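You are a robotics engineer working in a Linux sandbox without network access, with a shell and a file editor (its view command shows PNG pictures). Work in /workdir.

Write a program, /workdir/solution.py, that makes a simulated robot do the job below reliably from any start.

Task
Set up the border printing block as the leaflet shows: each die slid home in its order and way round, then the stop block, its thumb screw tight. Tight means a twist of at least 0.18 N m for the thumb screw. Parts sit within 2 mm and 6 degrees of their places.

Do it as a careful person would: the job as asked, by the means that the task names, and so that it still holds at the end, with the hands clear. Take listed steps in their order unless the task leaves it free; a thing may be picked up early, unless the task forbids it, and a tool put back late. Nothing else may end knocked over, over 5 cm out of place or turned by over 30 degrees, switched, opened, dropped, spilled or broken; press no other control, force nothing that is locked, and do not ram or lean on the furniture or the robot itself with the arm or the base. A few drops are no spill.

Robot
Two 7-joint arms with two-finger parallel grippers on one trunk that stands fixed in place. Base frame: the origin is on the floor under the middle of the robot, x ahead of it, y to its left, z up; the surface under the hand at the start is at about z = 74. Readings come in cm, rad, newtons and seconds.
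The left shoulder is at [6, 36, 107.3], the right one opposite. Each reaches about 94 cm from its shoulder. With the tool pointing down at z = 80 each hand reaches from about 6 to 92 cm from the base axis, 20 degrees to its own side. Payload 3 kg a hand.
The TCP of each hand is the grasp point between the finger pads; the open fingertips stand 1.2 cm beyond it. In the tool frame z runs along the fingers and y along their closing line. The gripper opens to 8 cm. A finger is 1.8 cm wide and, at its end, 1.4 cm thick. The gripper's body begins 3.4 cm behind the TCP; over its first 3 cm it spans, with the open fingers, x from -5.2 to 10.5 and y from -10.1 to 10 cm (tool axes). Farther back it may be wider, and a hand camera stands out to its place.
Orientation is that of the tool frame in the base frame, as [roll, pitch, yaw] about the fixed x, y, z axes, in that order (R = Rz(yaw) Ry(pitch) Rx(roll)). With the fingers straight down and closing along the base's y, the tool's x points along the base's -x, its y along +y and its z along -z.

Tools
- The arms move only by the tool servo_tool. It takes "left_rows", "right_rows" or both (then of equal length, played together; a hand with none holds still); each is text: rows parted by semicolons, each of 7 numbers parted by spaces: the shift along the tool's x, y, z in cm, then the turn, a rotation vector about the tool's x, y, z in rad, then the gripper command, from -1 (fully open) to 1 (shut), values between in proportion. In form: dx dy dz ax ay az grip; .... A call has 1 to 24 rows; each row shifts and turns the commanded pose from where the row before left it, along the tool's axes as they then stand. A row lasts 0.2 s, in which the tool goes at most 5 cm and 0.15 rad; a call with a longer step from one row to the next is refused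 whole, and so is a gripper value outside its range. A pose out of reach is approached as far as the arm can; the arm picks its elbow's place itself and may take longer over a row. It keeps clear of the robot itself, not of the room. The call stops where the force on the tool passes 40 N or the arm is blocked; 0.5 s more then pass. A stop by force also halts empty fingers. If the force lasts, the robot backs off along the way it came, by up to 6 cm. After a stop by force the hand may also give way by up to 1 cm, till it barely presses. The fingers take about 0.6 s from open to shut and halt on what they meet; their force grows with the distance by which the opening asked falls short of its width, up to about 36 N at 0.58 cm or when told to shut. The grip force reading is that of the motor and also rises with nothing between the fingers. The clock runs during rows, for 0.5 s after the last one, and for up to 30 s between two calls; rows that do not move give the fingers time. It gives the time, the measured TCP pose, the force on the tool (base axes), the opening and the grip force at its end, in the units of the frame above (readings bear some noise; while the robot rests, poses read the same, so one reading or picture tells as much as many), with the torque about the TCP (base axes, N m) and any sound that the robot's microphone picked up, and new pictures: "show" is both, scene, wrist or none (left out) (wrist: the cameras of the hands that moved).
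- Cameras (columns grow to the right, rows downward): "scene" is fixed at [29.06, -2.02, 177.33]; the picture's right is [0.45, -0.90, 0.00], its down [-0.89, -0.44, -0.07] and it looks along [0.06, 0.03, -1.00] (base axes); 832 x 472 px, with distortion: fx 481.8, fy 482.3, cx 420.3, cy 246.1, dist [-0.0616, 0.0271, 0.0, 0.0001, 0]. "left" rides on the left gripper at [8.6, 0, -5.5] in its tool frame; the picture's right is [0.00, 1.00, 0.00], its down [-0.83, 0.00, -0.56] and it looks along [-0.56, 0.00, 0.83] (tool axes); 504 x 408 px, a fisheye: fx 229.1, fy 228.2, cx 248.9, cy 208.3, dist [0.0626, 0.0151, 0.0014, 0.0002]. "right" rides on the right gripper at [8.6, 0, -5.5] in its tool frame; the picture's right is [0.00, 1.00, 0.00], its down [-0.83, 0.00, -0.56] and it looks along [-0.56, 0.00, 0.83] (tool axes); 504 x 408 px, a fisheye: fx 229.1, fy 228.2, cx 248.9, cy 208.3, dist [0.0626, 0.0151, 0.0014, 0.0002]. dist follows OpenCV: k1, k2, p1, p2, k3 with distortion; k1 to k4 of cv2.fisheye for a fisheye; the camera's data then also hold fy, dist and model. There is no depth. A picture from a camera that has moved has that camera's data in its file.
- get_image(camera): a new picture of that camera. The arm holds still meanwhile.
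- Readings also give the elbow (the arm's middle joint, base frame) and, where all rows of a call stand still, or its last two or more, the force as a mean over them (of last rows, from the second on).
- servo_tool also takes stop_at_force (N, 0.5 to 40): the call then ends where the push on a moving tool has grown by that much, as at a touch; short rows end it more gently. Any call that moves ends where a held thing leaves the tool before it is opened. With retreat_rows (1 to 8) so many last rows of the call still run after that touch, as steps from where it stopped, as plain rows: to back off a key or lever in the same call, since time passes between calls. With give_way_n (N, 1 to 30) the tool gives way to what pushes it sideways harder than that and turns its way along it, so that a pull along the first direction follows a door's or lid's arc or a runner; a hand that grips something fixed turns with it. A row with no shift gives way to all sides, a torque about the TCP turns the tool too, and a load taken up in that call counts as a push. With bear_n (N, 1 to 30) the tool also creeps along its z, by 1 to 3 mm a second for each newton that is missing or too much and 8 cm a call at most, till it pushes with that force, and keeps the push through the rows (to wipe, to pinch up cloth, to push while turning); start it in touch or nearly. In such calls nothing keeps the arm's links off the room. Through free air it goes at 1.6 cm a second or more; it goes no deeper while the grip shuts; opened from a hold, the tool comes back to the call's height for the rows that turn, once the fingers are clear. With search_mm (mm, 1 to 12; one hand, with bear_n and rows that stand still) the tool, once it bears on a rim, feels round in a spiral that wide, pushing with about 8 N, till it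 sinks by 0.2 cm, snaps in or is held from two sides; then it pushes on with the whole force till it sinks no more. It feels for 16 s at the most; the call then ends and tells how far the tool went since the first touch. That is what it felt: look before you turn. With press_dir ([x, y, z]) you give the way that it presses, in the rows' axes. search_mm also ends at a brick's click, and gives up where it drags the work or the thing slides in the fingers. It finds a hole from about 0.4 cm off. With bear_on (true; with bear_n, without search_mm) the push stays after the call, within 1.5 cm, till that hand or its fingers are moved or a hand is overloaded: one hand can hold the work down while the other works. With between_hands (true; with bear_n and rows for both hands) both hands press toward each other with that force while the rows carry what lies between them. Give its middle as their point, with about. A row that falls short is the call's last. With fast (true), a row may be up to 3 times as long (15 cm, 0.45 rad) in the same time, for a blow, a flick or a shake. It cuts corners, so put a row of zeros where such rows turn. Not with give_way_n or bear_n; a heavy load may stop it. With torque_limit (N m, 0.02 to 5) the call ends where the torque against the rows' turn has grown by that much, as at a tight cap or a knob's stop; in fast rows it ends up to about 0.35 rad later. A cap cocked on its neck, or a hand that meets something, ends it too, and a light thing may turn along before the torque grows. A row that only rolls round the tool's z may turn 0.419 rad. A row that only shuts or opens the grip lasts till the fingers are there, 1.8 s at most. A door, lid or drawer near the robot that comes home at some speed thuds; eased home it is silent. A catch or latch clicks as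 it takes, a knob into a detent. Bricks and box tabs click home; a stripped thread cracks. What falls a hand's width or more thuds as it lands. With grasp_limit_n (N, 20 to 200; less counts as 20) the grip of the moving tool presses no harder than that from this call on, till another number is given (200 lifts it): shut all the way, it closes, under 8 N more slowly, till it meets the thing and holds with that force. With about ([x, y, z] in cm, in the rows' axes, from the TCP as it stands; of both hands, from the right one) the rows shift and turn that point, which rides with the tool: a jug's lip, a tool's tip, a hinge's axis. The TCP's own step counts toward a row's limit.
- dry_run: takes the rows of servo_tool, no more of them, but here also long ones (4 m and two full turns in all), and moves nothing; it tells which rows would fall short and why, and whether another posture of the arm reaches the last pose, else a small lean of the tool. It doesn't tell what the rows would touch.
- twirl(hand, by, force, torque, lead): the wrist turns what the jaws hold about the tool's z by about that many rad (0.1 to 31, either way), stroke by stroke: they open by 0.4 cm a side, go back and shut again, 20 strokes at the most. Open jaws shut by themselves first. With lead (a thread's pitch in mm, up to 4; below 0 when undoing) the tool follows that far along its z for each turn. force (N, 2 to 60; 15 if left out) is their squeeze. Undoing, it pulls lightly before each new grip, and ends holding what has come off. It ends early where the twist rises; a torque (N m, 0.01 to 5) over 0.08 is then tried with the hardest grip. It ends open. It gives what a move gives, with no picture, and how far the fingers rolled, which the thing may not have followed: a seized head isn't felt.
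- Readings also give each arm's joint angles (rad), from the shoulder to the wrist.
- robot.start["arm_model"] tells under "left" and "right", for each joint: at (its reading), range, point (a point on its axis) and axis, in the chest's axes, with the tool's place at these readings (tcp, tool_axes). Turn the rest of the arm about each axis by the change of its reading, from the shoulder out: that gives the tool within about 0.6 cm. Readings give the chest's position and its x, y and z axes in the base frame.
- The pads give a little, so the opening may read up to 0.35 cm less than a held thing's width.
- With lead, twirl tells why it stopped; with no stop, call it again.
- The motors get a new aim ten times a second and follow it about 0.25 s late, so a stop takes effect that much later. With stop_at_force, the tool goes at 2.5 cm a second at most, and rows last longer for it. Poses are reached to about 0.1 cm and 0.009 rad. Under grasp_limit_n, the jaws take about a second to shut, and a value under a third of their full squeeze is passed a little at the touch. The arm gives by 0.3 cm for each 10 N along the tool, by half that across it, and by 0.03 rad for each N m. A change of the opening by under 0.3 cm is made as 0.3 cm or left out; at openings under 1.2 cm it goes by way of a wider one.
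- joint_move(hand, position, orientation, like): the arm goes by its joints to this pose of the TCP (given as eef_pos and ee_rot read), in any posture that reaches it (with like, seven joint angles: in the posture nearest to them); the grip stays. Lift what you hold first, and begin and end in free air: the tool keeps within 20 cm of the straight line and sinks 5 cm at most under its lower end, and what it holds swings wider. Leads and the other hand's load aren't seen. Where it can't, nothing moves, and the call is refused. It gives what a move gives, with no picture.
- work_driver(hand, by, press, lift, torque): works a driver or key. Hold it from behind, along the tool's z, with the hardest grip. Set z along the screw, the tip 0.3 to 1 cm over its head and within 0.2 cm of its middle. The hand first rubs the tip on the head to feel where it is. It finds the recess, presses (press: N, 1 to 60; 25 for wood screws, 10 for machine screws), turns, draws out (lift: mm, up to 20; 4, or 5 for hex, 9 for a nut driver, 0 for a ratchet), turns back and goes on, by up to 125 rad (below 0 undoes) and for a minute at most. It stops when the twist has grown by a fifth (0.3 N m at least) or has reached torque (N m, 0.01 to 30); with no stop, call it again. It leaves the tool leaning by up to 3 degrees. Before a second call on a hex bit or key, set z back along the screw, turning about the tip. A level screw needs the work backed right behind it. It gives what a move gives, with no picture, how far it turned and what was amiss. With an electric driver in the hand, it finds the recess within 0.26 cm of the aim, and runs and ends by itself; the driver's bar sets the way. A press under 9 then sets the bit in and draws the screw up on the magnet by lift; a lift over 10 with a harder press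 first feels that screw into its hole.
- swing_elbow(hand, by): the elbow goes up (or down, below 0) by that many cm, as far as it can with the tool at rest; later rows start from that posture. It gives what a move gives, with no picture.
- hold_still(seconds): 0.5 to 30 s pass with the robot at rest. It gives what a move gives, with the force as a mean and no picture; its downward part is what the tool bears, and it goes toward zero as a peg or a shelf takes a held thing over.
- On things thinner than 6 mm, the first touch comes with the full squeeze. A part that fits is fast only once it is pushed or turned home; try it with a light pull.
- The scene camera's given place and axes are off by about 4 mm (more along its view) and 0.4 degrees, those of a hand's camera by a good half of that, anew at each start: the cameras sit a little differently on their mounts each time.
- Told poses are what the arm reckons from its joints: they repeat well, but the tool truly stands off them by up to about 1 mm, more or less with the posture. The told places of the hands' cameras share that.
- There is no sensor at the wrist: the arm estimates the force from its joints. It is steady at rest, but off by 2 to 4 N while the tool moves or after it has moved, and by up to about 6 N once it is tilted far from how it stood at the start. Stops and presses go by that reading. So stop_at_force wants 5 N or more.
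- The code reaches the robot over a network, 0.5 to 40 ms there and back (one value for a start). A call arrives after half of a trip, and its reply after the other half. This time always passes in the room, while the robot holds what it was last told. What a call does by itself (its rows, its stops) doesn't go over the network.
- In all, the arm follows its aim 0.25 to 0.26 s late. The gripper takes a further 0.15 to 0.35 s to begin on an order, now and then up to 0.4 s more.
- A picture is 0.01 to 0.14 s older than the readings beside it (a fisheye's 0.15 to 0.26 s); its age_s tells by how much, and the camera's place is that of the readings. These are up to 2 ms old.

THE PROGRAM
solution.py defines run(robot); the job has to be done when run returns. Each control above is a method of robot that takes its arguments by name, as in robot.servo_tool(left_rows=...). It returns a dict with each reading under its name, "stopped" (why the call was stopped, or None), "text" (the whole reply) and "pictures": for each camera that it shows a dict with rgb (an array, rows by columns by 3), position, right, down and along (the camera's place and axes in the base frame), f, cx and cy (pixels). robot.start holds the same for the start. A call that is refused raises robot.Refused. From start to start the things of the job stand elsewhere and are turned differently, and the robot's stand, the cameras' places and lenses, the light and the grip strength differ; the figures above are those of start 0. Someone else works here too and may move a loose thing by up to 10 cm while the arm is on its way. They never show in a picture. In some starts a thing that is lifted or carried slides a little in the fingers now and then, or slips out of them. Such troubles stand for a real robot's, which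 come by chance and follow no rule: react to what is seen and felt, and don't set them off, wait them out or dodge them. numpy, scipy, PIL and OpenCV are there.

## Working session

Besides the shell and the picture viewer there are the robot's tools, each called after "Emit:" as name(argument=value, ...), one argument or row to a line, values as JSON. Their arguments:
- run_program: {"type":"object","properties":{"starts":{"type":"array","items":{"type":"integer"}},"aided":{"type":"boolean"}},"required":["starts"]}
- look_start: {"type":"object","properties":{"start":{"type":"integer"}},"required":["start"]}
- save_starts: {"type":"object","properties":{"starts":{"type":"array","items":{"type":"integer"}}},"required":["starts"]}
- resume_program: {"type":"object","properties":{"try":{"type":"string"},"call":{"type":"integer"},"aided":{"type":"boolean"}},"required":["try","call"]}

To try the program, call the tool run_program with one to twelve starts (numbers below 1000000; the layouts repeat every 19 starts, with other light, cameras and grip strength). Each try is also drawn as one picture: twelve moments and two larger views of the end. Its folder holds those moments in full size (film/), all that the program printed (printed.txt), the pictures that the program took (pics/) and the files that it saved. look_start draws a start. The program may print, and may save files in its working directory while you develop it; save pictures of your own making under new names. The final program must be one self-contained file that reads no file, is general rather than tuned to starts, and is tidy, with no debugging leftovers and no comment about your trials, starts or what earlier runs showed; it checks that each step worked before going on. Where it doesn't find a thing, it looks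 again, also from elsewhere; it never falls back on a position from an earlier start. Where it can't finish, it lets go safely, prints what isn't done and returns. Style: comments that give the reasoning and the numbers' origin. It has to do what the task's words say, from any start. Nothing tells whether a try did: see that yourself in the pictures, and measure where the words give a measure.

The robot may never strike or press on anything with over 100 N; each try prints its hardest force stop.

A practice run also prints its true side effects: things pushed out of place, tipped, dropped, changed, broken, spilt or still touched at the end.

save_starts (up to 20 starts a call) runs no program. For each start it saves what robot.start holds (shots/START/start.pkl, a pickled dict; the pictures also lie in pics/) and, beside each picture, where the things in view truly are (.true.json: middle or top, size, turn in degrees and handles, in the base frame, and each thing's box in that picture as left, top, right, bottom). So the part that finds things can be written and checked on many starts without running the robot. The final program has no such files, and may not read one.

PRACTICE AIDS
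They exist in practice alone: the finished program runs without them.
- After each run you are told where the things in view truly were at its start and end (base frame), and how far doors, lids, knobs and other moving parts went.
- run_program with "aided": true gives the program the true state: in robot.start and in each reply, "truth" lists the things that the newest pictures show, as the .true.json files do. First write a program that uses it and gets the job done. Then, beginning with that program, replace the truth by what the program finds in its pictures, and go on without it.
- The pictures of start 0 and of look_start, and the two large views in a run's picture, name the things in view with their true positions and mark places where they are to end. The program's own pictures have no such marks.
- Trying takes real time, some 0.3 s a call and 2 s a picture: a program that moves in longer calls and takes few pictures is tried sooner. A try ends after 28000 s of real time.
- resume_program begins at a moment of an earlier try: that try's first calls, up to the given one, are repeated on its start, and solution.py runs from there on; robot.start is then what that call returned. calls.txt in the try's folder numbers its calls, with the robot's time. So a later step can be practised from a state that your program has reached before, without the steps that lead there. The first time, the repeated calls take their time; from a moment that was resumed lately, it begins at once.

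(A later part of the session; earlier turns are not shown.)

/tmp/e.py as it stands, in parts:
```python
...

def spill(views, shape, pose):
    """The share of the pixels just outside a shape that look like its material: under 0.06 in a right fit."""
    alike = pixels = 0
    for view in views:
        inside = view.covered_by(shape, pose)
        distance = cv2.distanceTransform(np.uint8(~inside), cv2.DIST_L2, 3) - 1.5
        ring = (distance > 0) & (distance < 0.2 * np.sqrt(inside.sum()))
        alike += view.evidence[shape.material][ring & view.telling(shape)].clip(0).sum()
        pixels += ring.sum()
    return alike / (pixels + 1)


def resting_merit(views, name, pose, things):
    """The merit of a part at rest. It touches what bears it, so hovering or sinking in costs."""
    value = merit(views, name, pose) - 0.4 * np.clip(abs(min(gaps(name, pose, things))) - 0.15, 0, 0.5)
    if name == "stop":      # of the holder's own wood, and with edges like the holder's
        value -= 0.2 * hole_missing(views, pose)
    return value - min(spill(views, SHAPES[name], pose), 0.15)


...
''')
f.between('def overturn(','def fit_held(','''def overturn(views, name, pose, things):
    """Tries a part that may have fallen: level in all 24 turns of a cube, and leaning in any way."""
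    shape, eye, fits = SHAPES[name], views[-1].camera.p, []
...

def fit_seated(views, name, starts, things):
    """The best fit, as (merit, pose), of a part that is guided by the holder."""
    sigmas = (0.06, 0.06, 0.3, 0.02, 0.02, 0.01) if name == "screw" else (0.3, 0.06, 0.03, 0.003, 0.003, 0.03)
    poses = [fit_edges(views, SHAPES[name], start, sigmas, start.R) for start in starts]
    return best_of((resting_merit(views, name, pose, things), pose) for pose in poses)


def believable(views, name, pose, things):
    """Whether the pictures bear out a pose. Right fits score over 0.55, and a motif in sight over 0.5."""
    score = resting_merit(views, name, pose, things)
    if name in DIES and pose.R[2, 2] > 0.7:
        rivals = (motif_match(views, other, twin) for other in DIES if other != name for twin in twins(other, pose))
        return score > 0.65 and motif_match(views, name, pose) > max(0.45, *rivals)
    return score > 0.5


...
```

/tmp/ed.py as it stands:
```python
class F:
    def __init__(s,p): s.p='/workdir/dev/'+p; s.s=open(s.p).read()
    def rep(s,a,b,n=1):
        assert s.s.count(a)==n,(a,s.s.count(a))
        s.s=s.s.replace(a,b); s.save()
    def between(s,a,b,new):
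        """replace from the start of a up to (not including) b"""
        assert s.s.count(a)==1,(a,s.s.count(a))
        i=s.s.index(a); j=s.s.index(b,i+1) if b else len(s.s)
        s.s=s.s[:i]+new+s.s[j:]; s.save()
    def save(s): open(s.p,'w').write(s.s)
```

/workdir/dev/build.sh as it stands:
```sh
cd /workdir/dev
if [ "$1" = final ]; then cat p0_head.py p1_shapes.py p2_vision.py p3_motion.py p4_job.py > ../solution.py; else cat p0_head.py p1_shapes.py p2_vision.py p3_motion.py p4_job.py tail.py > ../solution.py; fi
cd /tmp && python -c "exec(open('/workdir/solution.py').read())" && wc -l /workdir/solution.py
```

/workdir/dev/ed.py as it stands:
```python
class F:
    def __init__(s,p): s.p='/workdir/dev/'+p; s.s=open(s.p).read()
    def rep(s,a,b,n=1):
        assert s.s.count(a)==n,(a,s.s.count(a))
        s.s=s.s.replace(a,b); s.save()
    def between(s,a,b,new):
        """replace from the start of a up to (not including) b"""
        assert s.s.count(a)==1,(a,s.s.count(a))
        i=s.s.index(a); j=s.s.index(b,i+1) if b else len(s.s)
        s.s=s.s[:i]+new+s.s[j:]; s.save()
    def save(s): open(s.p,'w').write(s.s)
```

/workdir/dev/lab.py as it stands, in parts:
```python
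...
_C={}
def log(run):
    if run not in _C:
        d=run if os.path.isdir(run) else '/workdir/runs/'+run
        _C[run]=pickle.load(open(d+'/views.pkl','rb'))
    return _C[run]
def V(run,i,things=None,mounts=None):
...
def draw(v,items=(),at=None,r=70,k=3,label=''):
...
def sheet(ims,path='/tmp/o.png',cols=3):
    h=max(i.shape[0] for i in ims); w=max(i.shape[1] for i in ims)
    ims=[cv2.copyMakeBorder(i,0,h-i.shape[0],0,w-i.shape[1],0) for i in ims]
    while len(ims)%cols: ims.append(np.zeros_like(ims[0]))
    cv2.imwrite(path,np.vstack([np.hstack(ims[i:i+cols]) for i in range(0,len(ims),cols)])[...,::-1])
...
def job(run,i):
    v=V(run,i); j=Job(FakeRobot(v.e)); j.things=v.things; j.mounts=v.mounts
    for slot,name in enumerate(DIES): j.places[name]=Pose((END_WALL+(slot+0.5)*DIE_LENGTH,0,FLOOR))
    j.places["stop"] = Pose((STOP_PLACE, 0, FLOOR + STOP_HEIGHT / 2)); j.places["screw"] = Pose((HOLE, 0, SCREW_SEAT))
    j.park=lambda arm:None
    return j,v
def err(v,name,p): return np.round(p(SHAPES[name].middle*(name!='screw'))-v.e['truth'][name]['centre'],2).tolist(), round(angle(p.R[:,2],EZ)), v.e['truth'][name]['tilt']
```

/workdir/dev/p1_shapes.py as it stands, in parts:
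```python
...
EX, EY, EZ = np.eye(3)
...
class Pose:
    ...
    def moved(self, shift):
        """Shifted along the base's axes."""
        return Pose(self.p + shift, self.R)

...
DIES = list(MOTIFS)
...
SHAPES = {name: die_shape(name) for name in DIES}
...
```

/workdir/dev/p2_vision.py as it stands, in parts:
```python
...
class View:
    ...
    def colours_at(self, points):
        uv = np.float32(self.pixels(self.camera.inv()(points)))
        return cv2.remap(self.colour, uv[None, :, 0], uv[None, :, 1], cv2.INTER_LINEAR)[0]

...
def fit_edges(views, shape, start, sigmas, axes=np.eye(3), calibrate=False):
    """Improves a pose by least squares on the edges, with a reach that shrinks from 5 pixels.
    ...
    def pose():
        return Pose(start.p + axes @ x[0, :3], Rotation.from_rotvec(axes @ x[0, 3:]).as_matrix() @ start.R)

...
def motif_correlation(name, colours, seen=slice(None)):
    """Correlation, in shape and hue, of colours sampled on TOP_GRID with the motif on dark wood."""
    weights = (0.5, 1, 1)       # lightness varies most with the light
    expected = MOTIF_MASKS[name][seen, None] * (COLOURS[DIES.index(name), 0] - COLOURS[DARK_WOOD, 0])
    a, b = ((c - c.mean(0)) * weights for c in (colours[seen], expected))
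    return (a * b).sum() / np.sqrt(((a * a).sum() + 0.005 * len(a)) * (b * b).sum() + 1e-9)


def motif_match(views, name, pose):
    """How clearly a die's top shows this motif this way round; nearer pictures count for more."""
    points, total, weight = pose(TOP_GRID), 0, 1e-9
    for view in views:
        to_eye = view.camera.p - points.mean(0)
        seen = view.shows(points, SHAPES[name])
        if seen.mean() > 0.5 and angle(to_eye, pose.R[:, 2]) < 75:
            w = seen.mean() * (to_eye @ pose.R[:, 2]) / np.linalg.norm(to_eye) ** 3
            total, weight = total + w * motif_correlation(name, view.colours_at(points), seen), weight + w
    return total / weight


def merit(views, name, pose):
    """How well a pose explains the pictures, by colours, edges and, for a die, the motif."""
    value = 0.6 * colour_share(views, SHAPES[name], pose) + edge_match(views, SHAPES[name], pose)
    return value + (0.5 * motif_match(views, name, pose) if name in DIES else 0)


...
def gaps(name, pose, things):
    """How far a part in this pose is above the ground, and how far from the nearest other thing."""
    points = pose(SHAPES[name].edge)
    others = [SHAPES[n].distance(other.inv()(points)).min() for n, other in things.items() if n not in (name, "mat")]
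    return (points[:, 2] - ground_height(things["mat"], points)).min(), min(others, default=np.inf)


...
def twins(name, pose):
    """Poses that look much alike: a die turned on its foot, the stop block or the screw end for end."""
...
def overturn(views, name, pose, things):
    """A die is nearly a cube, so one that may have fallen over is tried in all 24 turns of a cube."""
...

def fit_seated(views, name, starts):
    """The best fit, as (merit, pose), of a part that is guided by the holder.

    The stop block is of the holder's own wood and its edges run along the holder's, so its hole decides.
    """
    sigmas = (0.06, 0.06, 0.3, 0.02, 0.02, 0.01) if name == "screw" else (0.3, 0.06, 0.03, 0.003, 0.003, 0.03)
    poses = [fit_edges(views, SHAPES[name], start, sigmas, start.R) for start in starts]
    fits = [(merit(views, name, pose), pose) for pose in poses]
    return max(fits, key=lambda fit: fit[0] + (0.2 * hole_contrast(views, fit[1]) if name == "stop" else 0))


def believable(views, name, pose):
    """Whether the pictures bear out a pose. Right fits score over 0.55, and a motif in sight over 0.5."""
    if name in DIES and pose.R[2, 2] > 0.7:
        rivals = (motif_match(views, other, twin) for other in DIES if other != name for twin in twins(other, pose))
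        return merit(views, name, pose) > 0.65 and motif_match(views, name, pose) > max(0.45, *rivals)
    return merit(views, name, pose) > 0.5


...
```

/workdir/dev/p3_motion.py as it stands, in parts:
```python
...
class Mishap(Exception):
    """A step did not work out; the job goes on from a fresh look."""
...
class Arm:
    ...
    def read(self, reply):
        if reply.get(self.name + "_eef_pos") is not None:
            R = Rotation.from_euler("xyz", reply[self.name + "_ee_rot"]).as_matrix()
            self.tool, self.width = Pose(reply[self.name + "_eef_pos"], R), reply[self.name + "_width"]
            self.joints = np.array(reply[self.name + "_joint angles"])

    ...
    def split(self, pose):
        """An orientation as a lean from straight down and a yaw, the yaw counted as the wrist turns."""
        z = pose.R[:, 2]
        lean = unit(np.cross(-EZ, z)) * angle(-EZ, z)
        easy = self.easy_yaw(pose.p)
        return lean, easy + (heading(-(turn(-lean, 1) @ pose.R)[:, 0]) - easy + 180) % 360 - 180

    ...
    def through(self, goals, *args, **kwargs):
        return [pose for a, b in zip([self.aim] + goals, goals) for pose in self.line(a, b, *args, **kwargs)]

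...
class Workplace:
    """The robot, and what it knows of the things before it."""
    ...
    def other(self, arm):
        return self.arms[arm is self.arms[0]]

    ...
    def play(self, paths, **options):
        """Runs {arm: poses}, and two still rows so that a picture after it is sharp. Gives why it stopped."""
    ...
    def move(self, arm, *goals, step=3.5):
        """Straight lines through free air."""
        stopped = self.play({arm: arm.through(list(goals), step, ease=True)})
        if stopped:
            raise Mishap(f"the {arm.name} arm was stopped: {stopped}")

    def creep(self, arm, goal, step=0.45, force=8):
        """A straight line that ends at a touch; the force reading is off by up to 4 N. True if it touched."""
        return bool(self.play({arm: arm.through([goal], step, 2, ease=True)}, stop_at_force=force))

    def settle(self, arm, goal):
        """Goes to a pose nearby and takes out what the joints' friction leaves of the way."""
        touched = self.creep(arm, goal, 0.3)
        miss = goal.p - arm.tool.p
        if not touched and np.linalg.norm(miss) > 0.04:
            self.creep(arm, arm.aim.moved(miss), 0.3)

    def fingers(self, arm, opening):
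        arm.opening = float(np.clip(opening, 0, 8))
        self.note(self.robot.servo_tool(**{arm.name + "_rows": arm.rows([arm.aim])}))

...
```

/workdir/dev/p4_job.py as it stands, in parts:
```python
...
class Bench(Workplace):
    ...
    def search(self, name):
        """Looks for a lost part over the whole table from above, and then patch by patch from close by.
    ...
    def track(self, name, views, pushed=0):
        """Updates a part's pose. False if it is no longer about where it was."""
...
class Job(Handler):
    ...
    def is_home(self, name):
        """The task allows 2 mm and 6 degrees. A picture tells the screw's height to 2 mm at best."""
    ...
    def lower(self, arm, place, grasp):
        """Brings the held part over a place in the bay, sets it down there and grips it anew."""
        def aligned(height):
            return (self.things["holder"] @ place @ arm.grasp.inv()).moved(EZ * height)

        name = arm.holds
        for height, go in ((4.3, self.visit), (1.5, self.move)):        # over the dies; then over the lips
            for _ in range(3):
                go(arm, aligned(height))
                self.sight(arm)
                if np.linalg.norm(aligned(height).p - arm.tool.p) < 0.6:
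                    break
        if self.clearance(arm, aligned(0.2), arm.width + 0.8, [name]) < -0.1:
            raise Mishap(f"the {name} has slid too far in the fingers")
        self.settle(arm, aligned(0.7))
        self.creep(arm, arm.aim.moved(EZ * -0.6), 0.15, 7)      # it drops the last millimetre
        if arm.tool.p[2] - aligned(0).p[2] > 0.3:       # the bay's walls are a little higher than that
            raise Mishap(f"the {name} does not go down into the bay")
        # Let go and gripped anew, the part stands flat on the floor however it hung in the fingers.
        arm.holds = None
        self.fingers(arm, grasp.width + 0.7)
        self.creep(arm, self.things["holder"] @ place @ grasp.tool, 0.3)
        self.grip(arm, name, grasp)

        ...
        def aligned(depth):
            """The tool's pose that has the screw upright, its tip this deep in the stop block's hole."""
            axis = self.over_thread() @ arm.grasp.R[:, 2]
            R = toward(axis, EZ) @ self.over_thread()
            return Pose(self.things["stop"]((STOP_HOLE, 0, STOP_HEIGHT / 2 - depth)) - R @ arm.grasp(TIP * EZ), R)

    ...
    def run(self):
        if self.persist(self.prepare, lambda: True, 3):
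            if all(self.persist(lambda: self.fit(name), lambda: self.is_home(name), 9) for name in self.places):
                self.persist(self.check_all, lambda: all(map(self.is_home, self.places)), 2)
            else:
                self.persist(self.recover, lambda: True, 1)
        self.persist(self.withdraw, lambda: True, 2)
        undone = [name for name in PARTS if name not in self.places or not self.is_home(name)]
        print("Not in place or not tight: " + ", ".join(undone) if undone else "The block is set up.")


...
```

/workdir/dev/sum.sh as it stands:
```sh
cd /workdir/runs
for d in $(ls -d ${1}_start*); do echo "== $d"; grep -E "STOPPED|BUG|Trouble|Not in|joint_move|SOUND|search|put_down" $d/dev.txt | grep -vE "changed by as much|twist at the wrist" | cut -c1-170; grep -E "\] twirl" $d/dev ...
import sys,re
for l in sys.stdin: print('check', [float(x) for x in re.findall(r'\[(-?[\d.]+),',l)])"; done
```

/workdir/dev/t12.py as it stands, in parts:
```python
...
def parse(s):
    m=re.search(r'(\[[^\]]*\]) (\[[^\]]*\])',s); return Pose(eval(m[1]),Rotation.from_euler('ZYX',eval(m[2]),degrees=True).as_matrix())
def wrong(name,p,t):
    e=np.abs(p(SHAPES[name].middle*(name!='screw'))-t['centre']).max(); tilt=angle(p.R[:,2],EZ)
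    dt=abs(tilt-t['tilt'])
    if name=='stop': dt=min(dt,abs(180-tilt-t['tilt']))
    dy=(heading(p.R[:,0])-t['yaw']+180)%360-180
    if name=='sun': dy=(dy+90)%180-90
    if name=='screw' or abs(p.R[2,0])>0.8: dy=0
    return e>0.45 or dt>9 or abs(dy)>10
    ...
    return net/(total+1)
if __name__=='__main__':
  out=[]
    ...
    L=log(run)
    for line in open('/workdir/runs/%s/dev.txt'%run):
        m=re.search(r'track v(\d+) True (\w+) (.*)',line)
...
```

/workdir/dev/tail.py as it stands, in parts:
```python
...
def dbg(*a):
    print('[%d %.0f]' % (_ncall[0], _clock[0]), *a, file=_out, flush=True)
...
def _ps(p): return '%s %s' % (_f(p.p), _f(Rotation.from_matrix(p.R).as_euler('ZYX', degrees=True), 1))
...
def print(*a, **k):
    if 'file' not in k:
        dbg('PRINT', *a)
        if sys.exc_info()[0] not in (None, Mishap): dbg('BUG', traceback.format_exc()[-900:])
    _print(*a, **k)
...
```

```bash
cd /workdir/dev; python - <<'E'
s=open('/tmp/e.py').read()
a=s.index('def resting_merit('); b=s.index("''')\nf.between('def overturn(")
s=s[:a]+'''def resting_merit(views, name, pose):
    """The merit of a part that no hand holds, and that is therefore seen all round."""
    value = merit(views, name, pose) - min(spill(views, SHAPES[name], pose), 0.15)
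    # The stop block is of the holder's own wood and has edges like the holder's, so its hole decides.
    return value - (0.2 * hole_missing(views, pose) if name == "stop" else 0)


def fit_resting(views, name, start, sigmas, things):
    """An edge fit as (merit, pose). A part at rest touches what bears it, so hovering or sinking in costs."""
    fit = fit_edges(views, SHAPES[name], start, sigmas)
    return resting_merit(views, name, fit) - 0.4 * np.clip(abs(min(gaps(name, fit, things))) - 0.15, 0, 0.5), fit


'''+s[b:]
s=s.replace('def fit_seated(views, name, starts, things)','def fit_seated(views, name, starts)').replace('resting_merit(views, name, pose, things)','resting_merit(views, name, pose)').replace('def believable(views, name, pose, things)','def believable(views, name, pose)')
s+='''
f=F('p4_job.py')
f.rep("""        if name in DIES and score > 0.2 and (score < 0.85 or pose.R[2, 2] < 0.7):       # upright ones score about 1.1
""","""        # A right fit scores about 0.8, and 1.1 for a die that shows its motif.
        if score > 0.2 and (score < 0.85 or pose.R[2, 2] < 0.7 if name in DIES else score < 0.7):
""")
'''
open('/tmp/e.py','w').write(s)
E
python /tmp/e.py && cat > t13.py <<'E'
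"""replay logged approach-tracks from the logged (maybe wrong) priors with the present code"""
import sys,re,time
exec(open('/workdir/dev/t12.py').read().split("if __name__")[0].replace('def spill','def spill_old'))
def replay(run,i,name,first):
    j,v=job(run,i); views=[V(run,k,j.things,j.mounts) for k in range(first,i+1)]
    t=time.time()
    try: ok=j.track(name,views)
    except Mishap as m: ok=str(m)
    p=j.things.get(name)
    return ok,p,views,time.time()-t
if __name__=='__main__':
  only=sys.argv[1]
  for run in sys.argv[2:]:
    L=log(run); first=None; prev=None
    for line in open('/workdir/runs/%s/dev.txt'%run):
        m=re.search(r'track v(\d+) (\w+) (\w+) (.*)',line)
        if not m: continue
        i,name=int(m[1]),m[3]; e=L[i]
        if 'look_at' in e['by']: first=i
        if 'inspect' in e['by'] or name not in e['truth'] or 'tighten' in e['by'] or name not in e['things']: continue
        t=e['truth'][name]
        was='unknown' in m[4] or wrong(name,parse(m[4]),t)
        if only=='bad' and not was: continue
        ok,p,views,dt=replay(run,i,name,first)
        bad=p is None or wrong(name,p,t)
        if bad or was: print(run,first,i,name,'was bad' if was else 'was ok','-> BAD' if bad else '-> ok',ok,p and err(views[-1],name,p),p and '%.2f'%resting_merit(views[-1:],name,p),'%.1fs'%dt,flush=True)
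    _C.clear()
E
time python t13.py bad 024_start59 020_start59 020_start52 020_start57 020_start58 024_start57 024_start58
```

```text
024_start59 66 66 stop was bad -> ok True ([0.03, 0.08, 0.09], 39, 40) 0.91 3.4s
024_start59 66 67 stop was bad -> ok True ([0.04, 0.05, 0.05], 39, 40) 0.72 6.3s
024_start59 68 68 stop was bad -> ok True ([0.03, 0.08, -0.06], 38, 40) 0.84 3.3s
024_start59 68 69 stop was bad -> ok True ([0.0, 0.08, 0.03], 39, 40) 0.71 6.3s
024_start59 70 70 stop was bad -> ok True ([0.03, 0.07, 0.03], 38, 40) 0.87 3.6s
024_start59 70 71 stop was bad -> ok True ([0.04, 0.06, 0.03], 38, 40) 0.90 7.1s
024_start59 80 80 stop was bad -> ok True ([0.06, 0.01, 0.01], 37, 39) 0.82 3.7s
024_start59 80 81 stop was bad -> ok True ([0.1, 0.04, 0.08], 38, 39) 0.77 7.3s
024_start59 80 82 stop was bad -> ok True ([0.06, -0.01, 0.02], 37, 39) 0.88 11.3s
024_start59 83 83 stop was bad -> ok True ([-0.01, 0.05, 0.08], 34, 35) 0.87 4.3s
024_start59 83 84 stop was bad -> ok True ([-0.04, 0.05, 0.03], 143, 35) 0.92 8.0s
024_start59 85 85 stop was bad -> ok True ([-0.06, 0.12, 0.06], 0, 0) 0.91 4.4s
024_start59 85 86 stop was bad -> ok True ([-0.02, 0.11, 0.05], 0, 0) 0.79 8.6s
024_start59 95 95 stop was bad -> ok True ([0.07, 0.07, 0.05], 0, 0) 0.84 6.1s
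024_start59 95 96 stop was bad -> ok False ([0.01, 0.04, 0.02], 2, 0) 0.93 8.1s
024_start59 95 97 stop was bad -> ok True ([0.01, 0.06, 0.05], 0, 0) 0.72 15.3s
020_start59 43 43 fish was bad -> ok True ([0.03, 0.05, -0.01], 90, 90) 0.82 7.6s
020_start59 52 52 fish was bad -> BAD True ([29.76, 5.27, -0.2], 0, 90) 0.70 7.4s
020_start59 61 61 fish was bad -> BAD False None None 21.5s
020_start59 70 70 fish was bad -> BAD False None None 20.6s
020_start59 70 71 fish was bad -> BAD False None None 26.3s
020_start59 80 80 fish was bad -> BAD False None None 18.3s
020_start59 80 81 fish was bad -> BAD False None None 22.8s
020_start59 90 90 fish was bad -> BAD False None None 20.7s
020_start59 99 99 fish was bad -> BAD False None None 22.1s
020_start59 108 108 fish was bad -> BAD False None None 20.1s
020_start59 108 109 fish was bad -> BAD False None None 27.8s
020_start59 118 118 fish was bad -> BAD False None None 24.1s
020_start59 118 119 fish was bad -> BAD False ([29.7, 5.25, 0.46], 126, 90) 0.68 27.9s
020_start59 128 128 fish was bad -> BAD False None None 22.9s
020_start59 137 137 fish was bad -> BAD False None None 25.3s
020_start59 137 138 fish was bad -> BAD False ([29.79, 5.46, -0.34], 179, 90) 0.69 28.5s
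020_start59 147 147 fish was bad -> BAD False None None 30.1s
020_start59 147 148 fish was bad -> BAD False None None 38.1s
020_start59 157 157 fish was bad -> BAD False None None 23.4s
020_start59 158 158 fish was bad -> BAD False None None 29.8s
Still running in the background as job /tmp/bash_jobs.1000/2ff5897ef8b0 (pid 6068).
```

```bash
kill -- -$(cat /tmp/bash_jobs.1000/2ff5897ef8b0/pid); cd /workdir/dev; cat > /tmp/a.py <<'E'
exec(open('/workdir/dev/t13.py').read().split("if __name__=='__main__':\n  only")[0])
ok,p,views,dt=replay('020_start59',52,'fish',52)
v=views[0]
print(ok,ps(p),{n:ps(q) for n,q in v.things.items() if n in DIES},{n:t['centre'] for n,t in v.e['truth'].items() if n in DIES})
print(motif_match(views,'fish',p),[(o,[round(motif_match(views,o,t),2) for t in twins(o,p)]) for o in DIES],merit(views,'fish',p))
sheet([draw(v,[('fish',p)],at=p.p,r=60,k=3)],cols=1)
E
python /tmp/a.py
```

```text
True [75.96, 8.57, 74.8] [74.7, -0.0, 0.0] {'lotus': '[64.61, 15.15, 76.21] [-89.1, 0.1, -0.1]', 'fish': '[75.96, 8.57, 74.8] [74.7, -0.0, 0.0]', 'elephant': '[59.14, -14.37, 74.81] [-0.4, -0.0, 0.0]', 'leaf': '[47.59, 3.95, 76.4] [28.2, 90.0, -175.2]', 'sun': '[48.31, 38.91, 74.8] [-71.1, 0.0, 0.0]'} {'lotus': [64.5, 15.2, 77.6], 'fish': [46.2, 3.3, 76.4], 'elephant': [59.1, -14.4, 76.2], 'leaf': [75.8, 8.3, 76.2], 'sun': [48.3, 38.9, 76.2]}
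0.5498161414954923 [('lotus', [np.float64(-0.41), np.float64(-0.33), np.float64(-0.41), np.float64(-0.41)]), ('fish', [np.float64(0.55), np.float64(0.34), np.float64(0.47), np.float64(0.34)]), ('elephant', [np.float64(-0.16), np.float64(-0.16), np.float64(-0.17), np.float64(-0.1)]), ('leaf', [np.float64(0.62), np.float64(0.79), np.float64(0.62), np.float64(0.74)]), ('sun', [np.float64(0.05), np.float64(0.03), np.float64(0.05), np.float64(0.03)])] 0.6960002310618186
```

View /tmp/o.png

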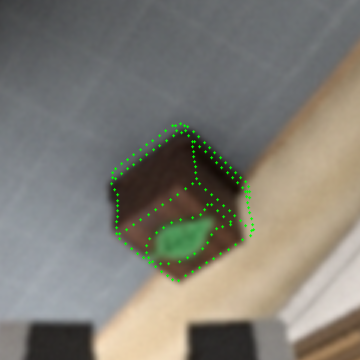

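```bash
cd /workdir/dev; cat > /tmp/e.py <<'E'
import sys; sys.path.insert(0,'/workdir/dev')
from ed import F
f=F('p2_vision.py')
f.rep('''def motif_match(views, name, pose):
    """How clearly a die's top shows this motif this way round; nearer pictures count for more."""''','''def motif_match(views, name, pose, motif):
    """How clearly a die's top shows a motif this way round; nearer pictures count for more."""''')
f.rep("w * motif_correlation(name, view.colours_at(points), seen)","w * motif_correlation(motif, view.colours_at(points), seen)")
f.rep("(0.5 * motif_match(views, name, pose) if name in DIES else 0)","(0.5 * motif_match(views, name, pose, name) if name in DIES else 0)")
f.rep("""        rivals = (motif_match(views, other, twin) for other in DIES if other != name for twin in twins(other, pose))
        return score > 0.65 and motif_match(views, name, pose) > max(0.45, *rivals)""","""        rivals = (motif_match(views, name, twin, other) for other in set(DIES) - {name} for twin in twins(name, pose))
        return score > 0.65 and motif_match(views, name, pose, name) > max(0.45, *rivals)""")
f=F('p4_job.py')
f.rep('''        self.settle(arm, aligned(0.7))
        self.creep(arm, arm.aim.moved(EZ * -0.6), 0.15, 7)      # it drops the last millimetre
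        if arm.tool.p[2] - aligned(0).p[2] > 0.3:       # the bay's walls are a little higher than that
            raise Mishap(f"the {name} does not go down into the bay")
''','''        # The bay's walls, 3 mm high, leave 1.3 mm a side. If the part lands on one, it is tried beside that.
        for aside in (0, 0.12, -0.12, 0.24, -0.24):
            self.settle(arm, aligned(0.7).moved(self.things["holder"].R[:, 1] * aside))
            self.creep(arm, arm.aim.moved(EZ * -0.6), 0.15, 7)      # it drops the last millimetre
            if arm.tool.p[2] - aligned(0).p[2] < 0.25:
                break
            self.move(arm, arm.aim.moved(0.4 * EZ), step=0.4)
        else:
            raise Mishap(f"the {name} does not go down into the bay")
''')
f.rep("lambda: self.is_home(name), 9)","lambda: self.is_home(name), 15)")
E
python /tmp/e.py; grep -n "motif_match" p*.py | cut -c1-150; grep -h "STOPPED" ../runs/0{17,20,24}*/dev.txt | grep -v "twist at" | cut -c1-230 | sed 's/the force on the tool changed by as much as was asked/touch/' | awk '{$1="";$2="";print}' | cut -c1-75 | sed 's/row [0-9]*//' | sort | uniq -c | sort -rn | head
```

```text
p2_vision.py:381:def motif_match(views, name, pose, motif):
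p2_vision.py:396:    return value + (0.5 * motif_match(views, name, pose, name) if name in DIES else 0)
p2_vision.py:571:        rivals = (motif_match(views, name, twin, other) for other in set(DIES) - {name} for twin in twins(name, pose))
p2_vision.py:572:        return score > 0.65 and motif_match(views, name, pose, name) > max(0.45, *rivals)
      5   STOPPED servo_tool stopped in  (right hand): the held thing left th
      4   STOPPED servo_tool stopped in  (left hand): the held thing left the
      2   STOPPED servo_tool stopped in  (right hand): the held thing left the
      2   STOPPED servo_tool stopped in  (left hand): the force on the tool pa
      1   STOPPED servo_tool stopped in  (right hand): touch; the [[2.7, -0.3
      1   STOPPED servo_tool stopped in  (right hand): touch; the [[2.5, 1.1,
      1   STOPPED servo_tool stopped in  (right hand): touch; the [[2.4, 0.4, 
      1   STOPPED servo_tool stopped in  (right hand): touch; the [[1.9, 2.1,
      1   STOPPED servo_tool stopped in  (right hand): touch; the [[1.6, 2.6, 
      1   STOPPED servo_tool stopped in  (right hand): touch; the [[1.1, -1.0,
```

```bash
cd /workdir/runs; for d in 014* 017* 020* 024*; do grep -A8 "slipped out" $d/dev.txt | grep -E "slipped|track v|spot v" | head -12 | awk -v d=$d '/slipped/{s=$0; n=1; next} n{n=0; match($0,/ERR.*/); split(s,a,"Trouble:"); print d, a[2], substr($0,RSTART,60)}'; done; grep -n -B3 -A12 "drags the holder" 024_start58/dev.txt | cut -c1-190
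```

```text
014_start44  the fish slipped out ERR [0.01, -0.02, 0.02] yaw -146.0 tilt 0 1.13 (11.9s)
017_start47  the lotus slipped out ERR [-0.06, 0.0, 0.01] yaw -144.0 tilt 0 1.12 (1.0s)
020_start54  the leaf slipped out ERR [-0.03, -0.0, -0.01] yaw -25.0 tilt 0 1.14 (0.7s)
020_start56  the elephant slipped out ERR [0.01, -0.11, 0.0] yaw -89.0 tilt 0 1.11 (0.8s)
020_start57  the elephant slipped out ERR [-0.09, -0.01, 0.0] yaw -90.0 tilt 0 1.20 (1.8s)
020_start57  the screw slipped out ERR [0.22, -0.62, 0.38] yaw 124.0 tilt 64 0.55 (0.5s)
020_start58  the screw slipped out ERR [-0.03, -0.02, -0.02] yaw 46.0 tilt 64 0.88 (0.6s)
020_start59  the fish slipped out ERR [0.01, 0.09, -0.0] yaw -119.0 tilt 0 1.11 (0.8s)
020_start59  the fish slipped out [176 328] spot v43 fish unknown (5.0s)
024_start57  the elephant slipped out ERR [-0.04, -0.05, -0.05] yaw -78.0 tilt 8 1.28 (1.6s)
024_start58  the stop slipped out ERR [0.04, -0.05, 0.03] yaw -43.0 tilt 0 0.83 (0.6s)
024_start59  the stop slipped out ERR [0.16, -0.17, -0.97] yaw -76.0 tilt 40 0.65 (0.8s)
80-[178 327] track_holder v41 holder [59.65, 11.83, 74.8] [-88.8, -0.0, -0.0] ERR [0.15, 0.05, -0.01] yaw -89.0 tilt 0 c 0.60 e 0.37 (0.2s)
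81-[182 335] check_grasp v42 [0.16, 0.07, 2.79] [-179.9, -0.0, -179.9] m 0.97 e 0.26 elephant ERR [0.03, 0.25, 0.18] yaw -89.0 tilt 2 (0.5s)
82-[182 335] track_holder v42 holder [59.66, 13.44, 74.8] [-88.4, -0.0, 0.0] ERR [0.06, 0.06, -0.01] yaw -88.0 tilt 0 c 0.57 e 0.35 (0.6s)
83:[182 335] PRINT Trouble: the elephant drags the holder along
84-[184 340] recover  (0.0s)
85-[185 340] plan elephant left direct True cost 0.0 open 5.2 tool [59.72, 7.15, 79.03] [91.2, -0.0, 179.9] (0.0s)
86-[189 343] track_holder v43 holder [59.65, 13.42, 74.79] [-88.2, -0.0, -0.1] ERR [0.05, 0.05, -0.02] yaw -88.0 tilt 0 c 0.80 e 0.39 (0.8s)
87-[189 343] track v43 True elephant [59.8, 6.85, 76.19] [-89.1, -0.0, -0.1] ERR [0.11, -0.05, -0.01] yaw -89.0 tilt 0 1.08 (1.9s)
88-[190 343] plan elephant left direct True cost 0.0 open 5.2 tool [59.81, 6.85, 78.74] [90.9, 0.0, -179.9] (0.0s)
89-[193 349] track_holder v44 holder [59.64, 13.44, 74.8] [-88.4, -0.0, -0.0] ERR [0.04, 0.06, -0.01] yaw -88.0 tilt 0 c 0.60 e 0.42 (0.6s)
90-[193 349] track v44 True elephant [59.78, 6.89, 76.21] [-89.0, -0.0, -0.1] ERR [0.09, -0.01, 0.01] yaw -89.0 tilt 0 1.12 (1.9s)
91-[194 349] plan elephant left direct True cost 0.0 open 5.2 tool [59.79, 6.89, 78.76] [91.0, 0.0, -179.9] (0.0s)
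92-[197 358] grip elephant 2.72 (0.0s)
93-[198 358] check_grasp v45 [0.19, 0.06, 2.91] [-179.9, 0.3, -179.9] m 1.00 e 0.28 elephant ERR [0.05, 0.15, 0.11] yaw -89.0 tilt 1 (0.6s)
94-[198 358] track_holder v45 holder [59.59, 13.4, 74.81] [-88.7, -0.0, -0.0] ERR [0.09, 0.02, -0.0] yaw -89.0 tilt 0 c 0.55 e 0.35 (0.2s)
95-[202 366] check_grasp v46 [0.18, 0.06, 2.95] [-179.9, 0.7, 179.9] m 0.97 e 0.25 elephant ERR [0.03, 0.12, 0.12] yaw -88.0 tilt 1 (0.6s)
```

```bash
cd /workdir/dev; cat > chaos.py <<'E'

# ---- development only: drop parts on purpose, to practise the recovery ----
_move = Workplace.move
_drops = collections.Counter(); _rng = []
def move(self, arm, *goals, step=3.5):
    if not _rng: _rng.append(np.random.default_rng(int(abs(self.robot.start['left_eef_pos'][0]) * 100) + int(np.sum(self.robot.start['pictures']['scene']['rgb'][::50, ::50]))))
    rng = _rng[0]
    poses = arm.through(list(goals), step, ease=True)
    name = arm.holds
    odds = {'screw': 0.3, 'stop': 0.5}.get(name, 0.25)
    if name and step == 3.5 and not self.other(arm).holds and len(poses) > 6 and _drops[name] < 1 + (name == 'screw') and self.things[name].p[2] > 77.5 and rng.random() < odds:
        _drops[name] += 1
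        k = int(len(poses) * rng.uniform(0.3, 1) ** 0.7) - 3
        if k > 0: self.play({arm: poses[:k]})
        k = max(k, 0)
        arm.opening = arm.width + 1.2
        part = (poses[k:] + poses[-1:] * 5)[:5]
        rows = arm.rows(part); arm.aim = part[-1]
        self.robot.servo_tool(**{arm.name + '_rows': rows})
        dbg('CHAOS', name, _ps(arm.aim))
        self.fingers(arm, 0)
        raise Mishap('chaos did not drop')
    return _move(self, arm, *goals, step=step)
Workplace.move = move
E
cat > build.sh <<'E'
cd /workdir/dev
P="p0_head.py p1_shapes.py p2_vision.py p3_motion.py p4_job.py"
case "$1" in final) ;; chaos) P="$P tail.py chaos.py";; *) P="$P tail.py";; esac
cat $P > ../solution.py
cd /tmp && python -c "exec(open('/workdir/solution.py').read())" && wc -l /workdir/solution.py
E
sed -i 's/Trouble|Not in/Trouble|CHAOS|Not in/' sum.sh; sh build.sh chaos
```

```text
2077 /workdir/solution.py
```

Emit:
run_program(
  starts=[60,61,62,63,64,65],
  aided=true,
)

```text
start 60: the program ran to its end; ended at 1339 s after 802 calls; force stops 0; side effects: none; picture: runs/025_start60/film.png
truly, at the start (base frame, cm): lotus die middle [38.2, -35.6, 76.2], turned -104.0 degrees; fish die middle [29.3, 9.9, 76.1], turned -82.0 degrees; elephant die middle [44.2, -25.6, 76.2], turned 155.0 degrees; leaf die middle [38.1, 9.4, 76.2], turned -120.0 degrees; sun die middle [57.4, -3.3, 76.2], turned 117.0 degrees; stop block middle [56.7, -31.5, 75.5], turned -156.0 degrees; thumb screw middle [59.4, 5.1, 76.1], turned 83.0 degrees; printing block leaflet middle [78.2, -5.2, 87.3], turned -84.0 degrees; die holder middle [49.5, -4.0, 76.0], turned -90.0 degrees; grey project board middle [46.5, -4.0, 74.4], turned -90.0 degrees; screw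 rest middle [39.5, 24.0, 75.7], turned -90.0 degrees
truly, at the end (base frame, cm): lotus die middle [49.4, 5.8, 77.6], turned -91.0 degrees; fish die middle [49.4, 2.6, 77.6], turned -91.0 degrees; elephant die middle [49.3, -0.6, 77.6], turned -91.0 degrees; leaf die middle [49.2, -3.8, 77.6], turned -91.0 degrees; sun die middle [49.2, -7.0, 77.6], turned 89.0 degrees; stop block middle [49.2, -11.5, 76.9], turned -91.0 degrees; thumb screw middle [43.2, -16.0, 75.7], turned 46.0 degrees; screw rest middle [39.5, 24.0, 75.7], turned -90.0 degrees
The leaflet shows: lotus, fish, elephant, leaf, sun
Trouble: the elephant slipped out
Trouble: the stop slipped out
Trouble: the stop sticks in the channel
Trouble: the screw slipped out
Trouble: no hand gets at the screw
Trouble: no hand gets at the screw
Trouble: no hand gets at the screw
Trouble: no hand gets at the screw
Trouble: no hand gets at the screw
Trouble: no hand gets at the screw
Trouble: no hand gets at the screw
Trouble: no hand gets at the screw
Trouble: no hand gets at the screw
Trouble: no hand gets at the screw
Trouble: no hand gets at the screw
Trouble: no hand gets at the screw
Trouble: no hand gets at the screw
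Trouble: no hand gets at the screw
Not in place or not tight: screw
clock 1338.9 calls 802 views 201

start 61: the program ran to its end; ended at 1569 s after 712 calls; force stops 0; side effects: none; picture: runs/025_start61/film.png
truly, at the start (base frame, cm): lotus die middle [37.1, -30.9, 76.2], turned 114.0 degrees; fish die middle [54.4, 23.4, 76.2], turned 8.0 degrees; elephant die middle [48.2, -20.9, 76.2], turned -19.0 degrees; leaf die middle [45.8, 11.3, 76.2], turned 167.0 degrees; sun die middle [61.8, 10.2, 76.2], turned 179.0 degrees; stop block middle [57.5, -21.0, 75.5], turned -39.0 degrees; thumb screw middle [32.7, -2.2, 76.1], turned 19.0 degrees; die holder middle [49.5, -4.0, 76.0], turned -90.0 degrees; grey project board middle [46.5, -4.0, 74.4], turned -90.0 degrees; screw rest middle [39.5, 24.0, 75.7], turned -90.0 degrees; printing block leaflet middle [79.7, -6.1, 87.3], turned -88.0 degrees
truly, at the end (base frame, cm): lotus die middle [49.9, 6.2, 77.6], turned -89.0 degrees; fish die middle [49.9, 3.0, 77.6], turned -89.0 degrees; elephant die middle [49.9, -0.2, 77.6], turned -90.0 degrees; leaf die middle [49.9, -3.4, 77.6], turned -90.0 degrees; sun die middle [50.0, -6.6, 77.6], turned 90.0 degrees; stop block middle [50.0, -11.2, 76.9], turned -89.0 degrees; thumb screw middle [50.1, -12.6, 77.1], turned -29.0 degrees; screw rest middle [39.6, 24.0, 75.7], turned -90.0 degrees
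The leaflet shows: lotus, fish, elephant, leaf, sun
Trouble: the elephant slipped out
Trouble: the leaf slipped out
Trouble: the screw slipped out
Trouble: the screw slipped out
Trouble: the screw is not in its hole
The block is set up.
clock 1569.4 calls 712 views 133

start 62: the program ran to its end; ended at 853 s after 418 calls; force stops 0; side effects: none; picture: runs/025_start62/film.png
truly, at the start (base frame, cm): lotus die middle [36.1, -23.5, 76.2], turned -46.0 degrees; fish die middle [33.7, 17.9, 76.2], turned 144.0 degrees; elephant die middle [41.3, -15.8, 76.2], turned -108.0 degrees; leaf die middle [55.8, 16.2, 76.2], turned 1.0 degrees; sun die middle [60.3, 26.4, 76.2], turned -87.0 degrees; stop block middle [36.0, 11.5, 75.5], turned -173.0 degrees; thumb screw middle [42.5, 16.7, 76.1], turned -177.0 degrees; printing block leaflet middle [81.3, 3.5, 87.3], turned -74.0 degrees; die holder middle [49.5, 6.0, 76.0], turned -90.0 degrees; screw rest middle [39.5, 34.0, 75.7], turned -90.0 degrees; grey project board middle [46.5, 6.0, 74.4], turned -90.0 degrees
truly, at the end (base frame, cm): lotus die middle [49.4, 16.2, 77.6], turned -90.0 degrees; fish die middle [49.4, 13.0, 77.6], turned -90.0 degrees; elephant die middle [49.5, 9.8, 77.6], turned -90.0 degrees; leaf die middle [49.5, 6.6, 77.6], turned -90.0 degrees; sun die middle [37.0, 0.4, 76.2], turned -94.0 degrees; stop block middle [36.0, 11.5, 75.5], turned -173.0 degrees; thumb screw middle [42.5, 16.5, 76.1], turned -87.0 degrees; screw rest middle [39.5, 34.0, 75.7], turned -90.0 degrees
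The leaflet shows: lotus, fish, elephant, leaf, sun
Trouble: the fish slipped out
Trouble: the sun slipped out
Trouble: there is no place to put the sun down
Trouble: there is no place to put the sun down
Trouble: there is no place to put the sun down
Trouble: there is no place to put the sun down
Trouble: there is no place to put the sun down
Trouble: there is no place to put the sun down
Trouble: there is no place to put the sun down
Trouble: there is no place to put the sun down
Trouble: there is no place to put the sun down
Trouble: there is no place to put the sun down
Trouble: there is no place to put the sun down
Not in place or not tight: sun, stop, screw
clock 853.5 calls 418 views 91

start 63: the program ran to its end; ended at 1100 s after 493 calls; force stops 0; side effects: none; picture: runs/025_start63/film.png
truly, at the start (base frame, cm): lotus die middle [50.6, -11.5, 76.2], turned -47.0 degrees; fish die middle [65.9, 6.3, 76.2], turned -103.0 degrees; elephant die middle [48.7, -27.9, 76.2], turned 135.0 degrees; leaf die middle [50.0, -1.6, 76.2], turned 19.0 degrees; sun die middle [40.5, 29.9, 76.2], turned -103.0 degrees; stop block middle [61.7, -17.9, 75.5], turned 90.0 degrees; thumb screw middle [39.5, -4.1, 76.1], turned -60.0 degrees; screw rest middle [49.5, 29.0, 75.7], turned -90.0 degrees; die holder middle [59.5, 1.0, 76.0], turned -90.0 degrees; grey project board middle [56.5, 1.0, 74.4], turned -90.0 degrees
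truly, at the end (base frame, cm): lotus die middle [60.1, 12.7, 77.6], turned -90.0 degrees; fish die middle [60.1, 9.5, 77.6], turned -90.0 degrees; elephant die middle [60.1, 6.3, 77.6], turned -90.0 degrees; leaf die middle [60.1, 3.1, 77.6], turned -90.0 degrees; sun die middle [60.1, -0.1, 77.6], turned -90.0 degrees; stop block middle [60.1, -4.7, 76.9], turned -91.0 degrees; thumb screw middle [60.1, -6.1, 77.1], turned 89.0 degrees; screw rest middle [49.6, 29.0, 75.7], turned -90.0 degrees
The leaflet shows: lotus, fish, elephant, leaf, sun
Trouble: the fish drags the holder along
The block is set up.
clock 1099.8 calls 493 views 95

start 64: the program ran to its end; ended at 1782 s after 845 calls; force stops 0; side effects: none; picture: runs/025_start64/film.png
truly, at the start (base frame, cm): lotus die middle [46.9, -34.4, 76.2], turned -70.0 degrees; fish die middle [71.2, 11.1, 76.2], turned 24.0 degrees; elephant die middle [57.3, -24.2, 76.2], turned -124.0 degrees; leaf die middle [68.8, 0.0, 76.2], turned 115.0 degrees; sun die middle [70.2, -7.0, 76.2], turned -68.0 degrees; stop block middle [49.0, -15.3, 75.5], turned 111.0 degrees; thumb screw middle [50.2, -1.7, 76.1], turned -1.0 degrees; grey project board middle [56.5, -4.0, 74.4], turned -90.0 degrees; die holder middle [59.5, -4.0, 76.0], turned -90.0 degrees; screw rest middle [49.5, 24.0, 75.7], turned -90.0 degrees
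truly, at the end (base frame, cm): lotus die middle [59.5, 6.9, 77.6], turned -89.0 degrees; fish die middle [59.5, 3.7, 77.6], turned -89.0 degrees; elephant die middle [59.6, 0.5, 77.6], turned -89.0 degrees; leaf die middle [59.6, -2.7, 77.6], turned -89.0 degrees; sun die middle [59.6, -5.9, 77.6], turned -89.0 degrees; stop block middle [59.7, -10.5, 76.9], turned -90.0 degrees; thumb screw middle [59.7, -11.9, 77.1], turned 152.0 degrees; screw rest middle [49.5, 24.0, 75.7], turned -90.0 degrees
The leaflet shows: lotus, fish, elephant, leaf, sun
Trouble: the fish slipped out
Trouble: the elephant slipped out
Trouble: the stop slipped out
Trouble: the stop does not go down into the bay
Trouble: the stop slipped out
Trouble: the screw slipped out
Trouble: the screw slipped out
Trouble: the screw slipped out
Trouble: the screw slipped out
The block is set up.
clock 1782.2 calls 845 views 173

start 65: the program ran to its end; ended at 1023 s after 449 calls; force stops 0; side effects: none; picture: runs/025_start65/film.png
truly, at the start (base frame, cm): lotus die middle [62.2, -32.5, 76.2], turned 149.0 degrees; fish die middle [51.7, -3.9, 76.2], turned 39.0 degrees; elephant die middle [56.0, -34.6, 76.2], turned -58.0 degrees; leaf die middle [74.8, 25.6, 76.2], turned 115.0 degrees; sun die middle [77.8, -7.6, 76.2], turned 148.0 degrees; stop block middle [46.9, -18.4, 75.5], turned -22.0 degrees; thumb screw middle [71.1, 2.1, 76.1], turned 116.0 degrees; screw rest middle [54.5, 24.0, 75.7], turned -90.0 degrees; die holder middle [64.5, -4.0, 76.0], turned -90.0 degrees; grey project board middle [61.5, -4.0, 74.4], turned -90.0 degrees
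truly, at the end (base frame, cm): lotus die middle [64.9, 6.5, 77.6], turned -92.0 degrees; fish die middle [64.8, 3.3, 77.6], turned -92.0 degrees; elephant die middle [64.7, 0.1, 77.6], turned -92.0 degrees; leaf die middle [64.5, -3.1, 77.6], turned -92.0 degrees; sun die middle [64.4, -6.3, 77.6], turned -92.0 degrees; stop block middle [64.3, -10.9, 76.9], turned -92.0 degrees; thumb screw middle [64.2, -12.3, 77.1], turned 102.0 degrees; screw rest middle [54.6, 24.0, 75.7], turned -90.0 degrees
The leaflet shows: lotus, fish, elephant, leaf, sun
The block is set up.
clock 1023.4 calls 449 views 85
```

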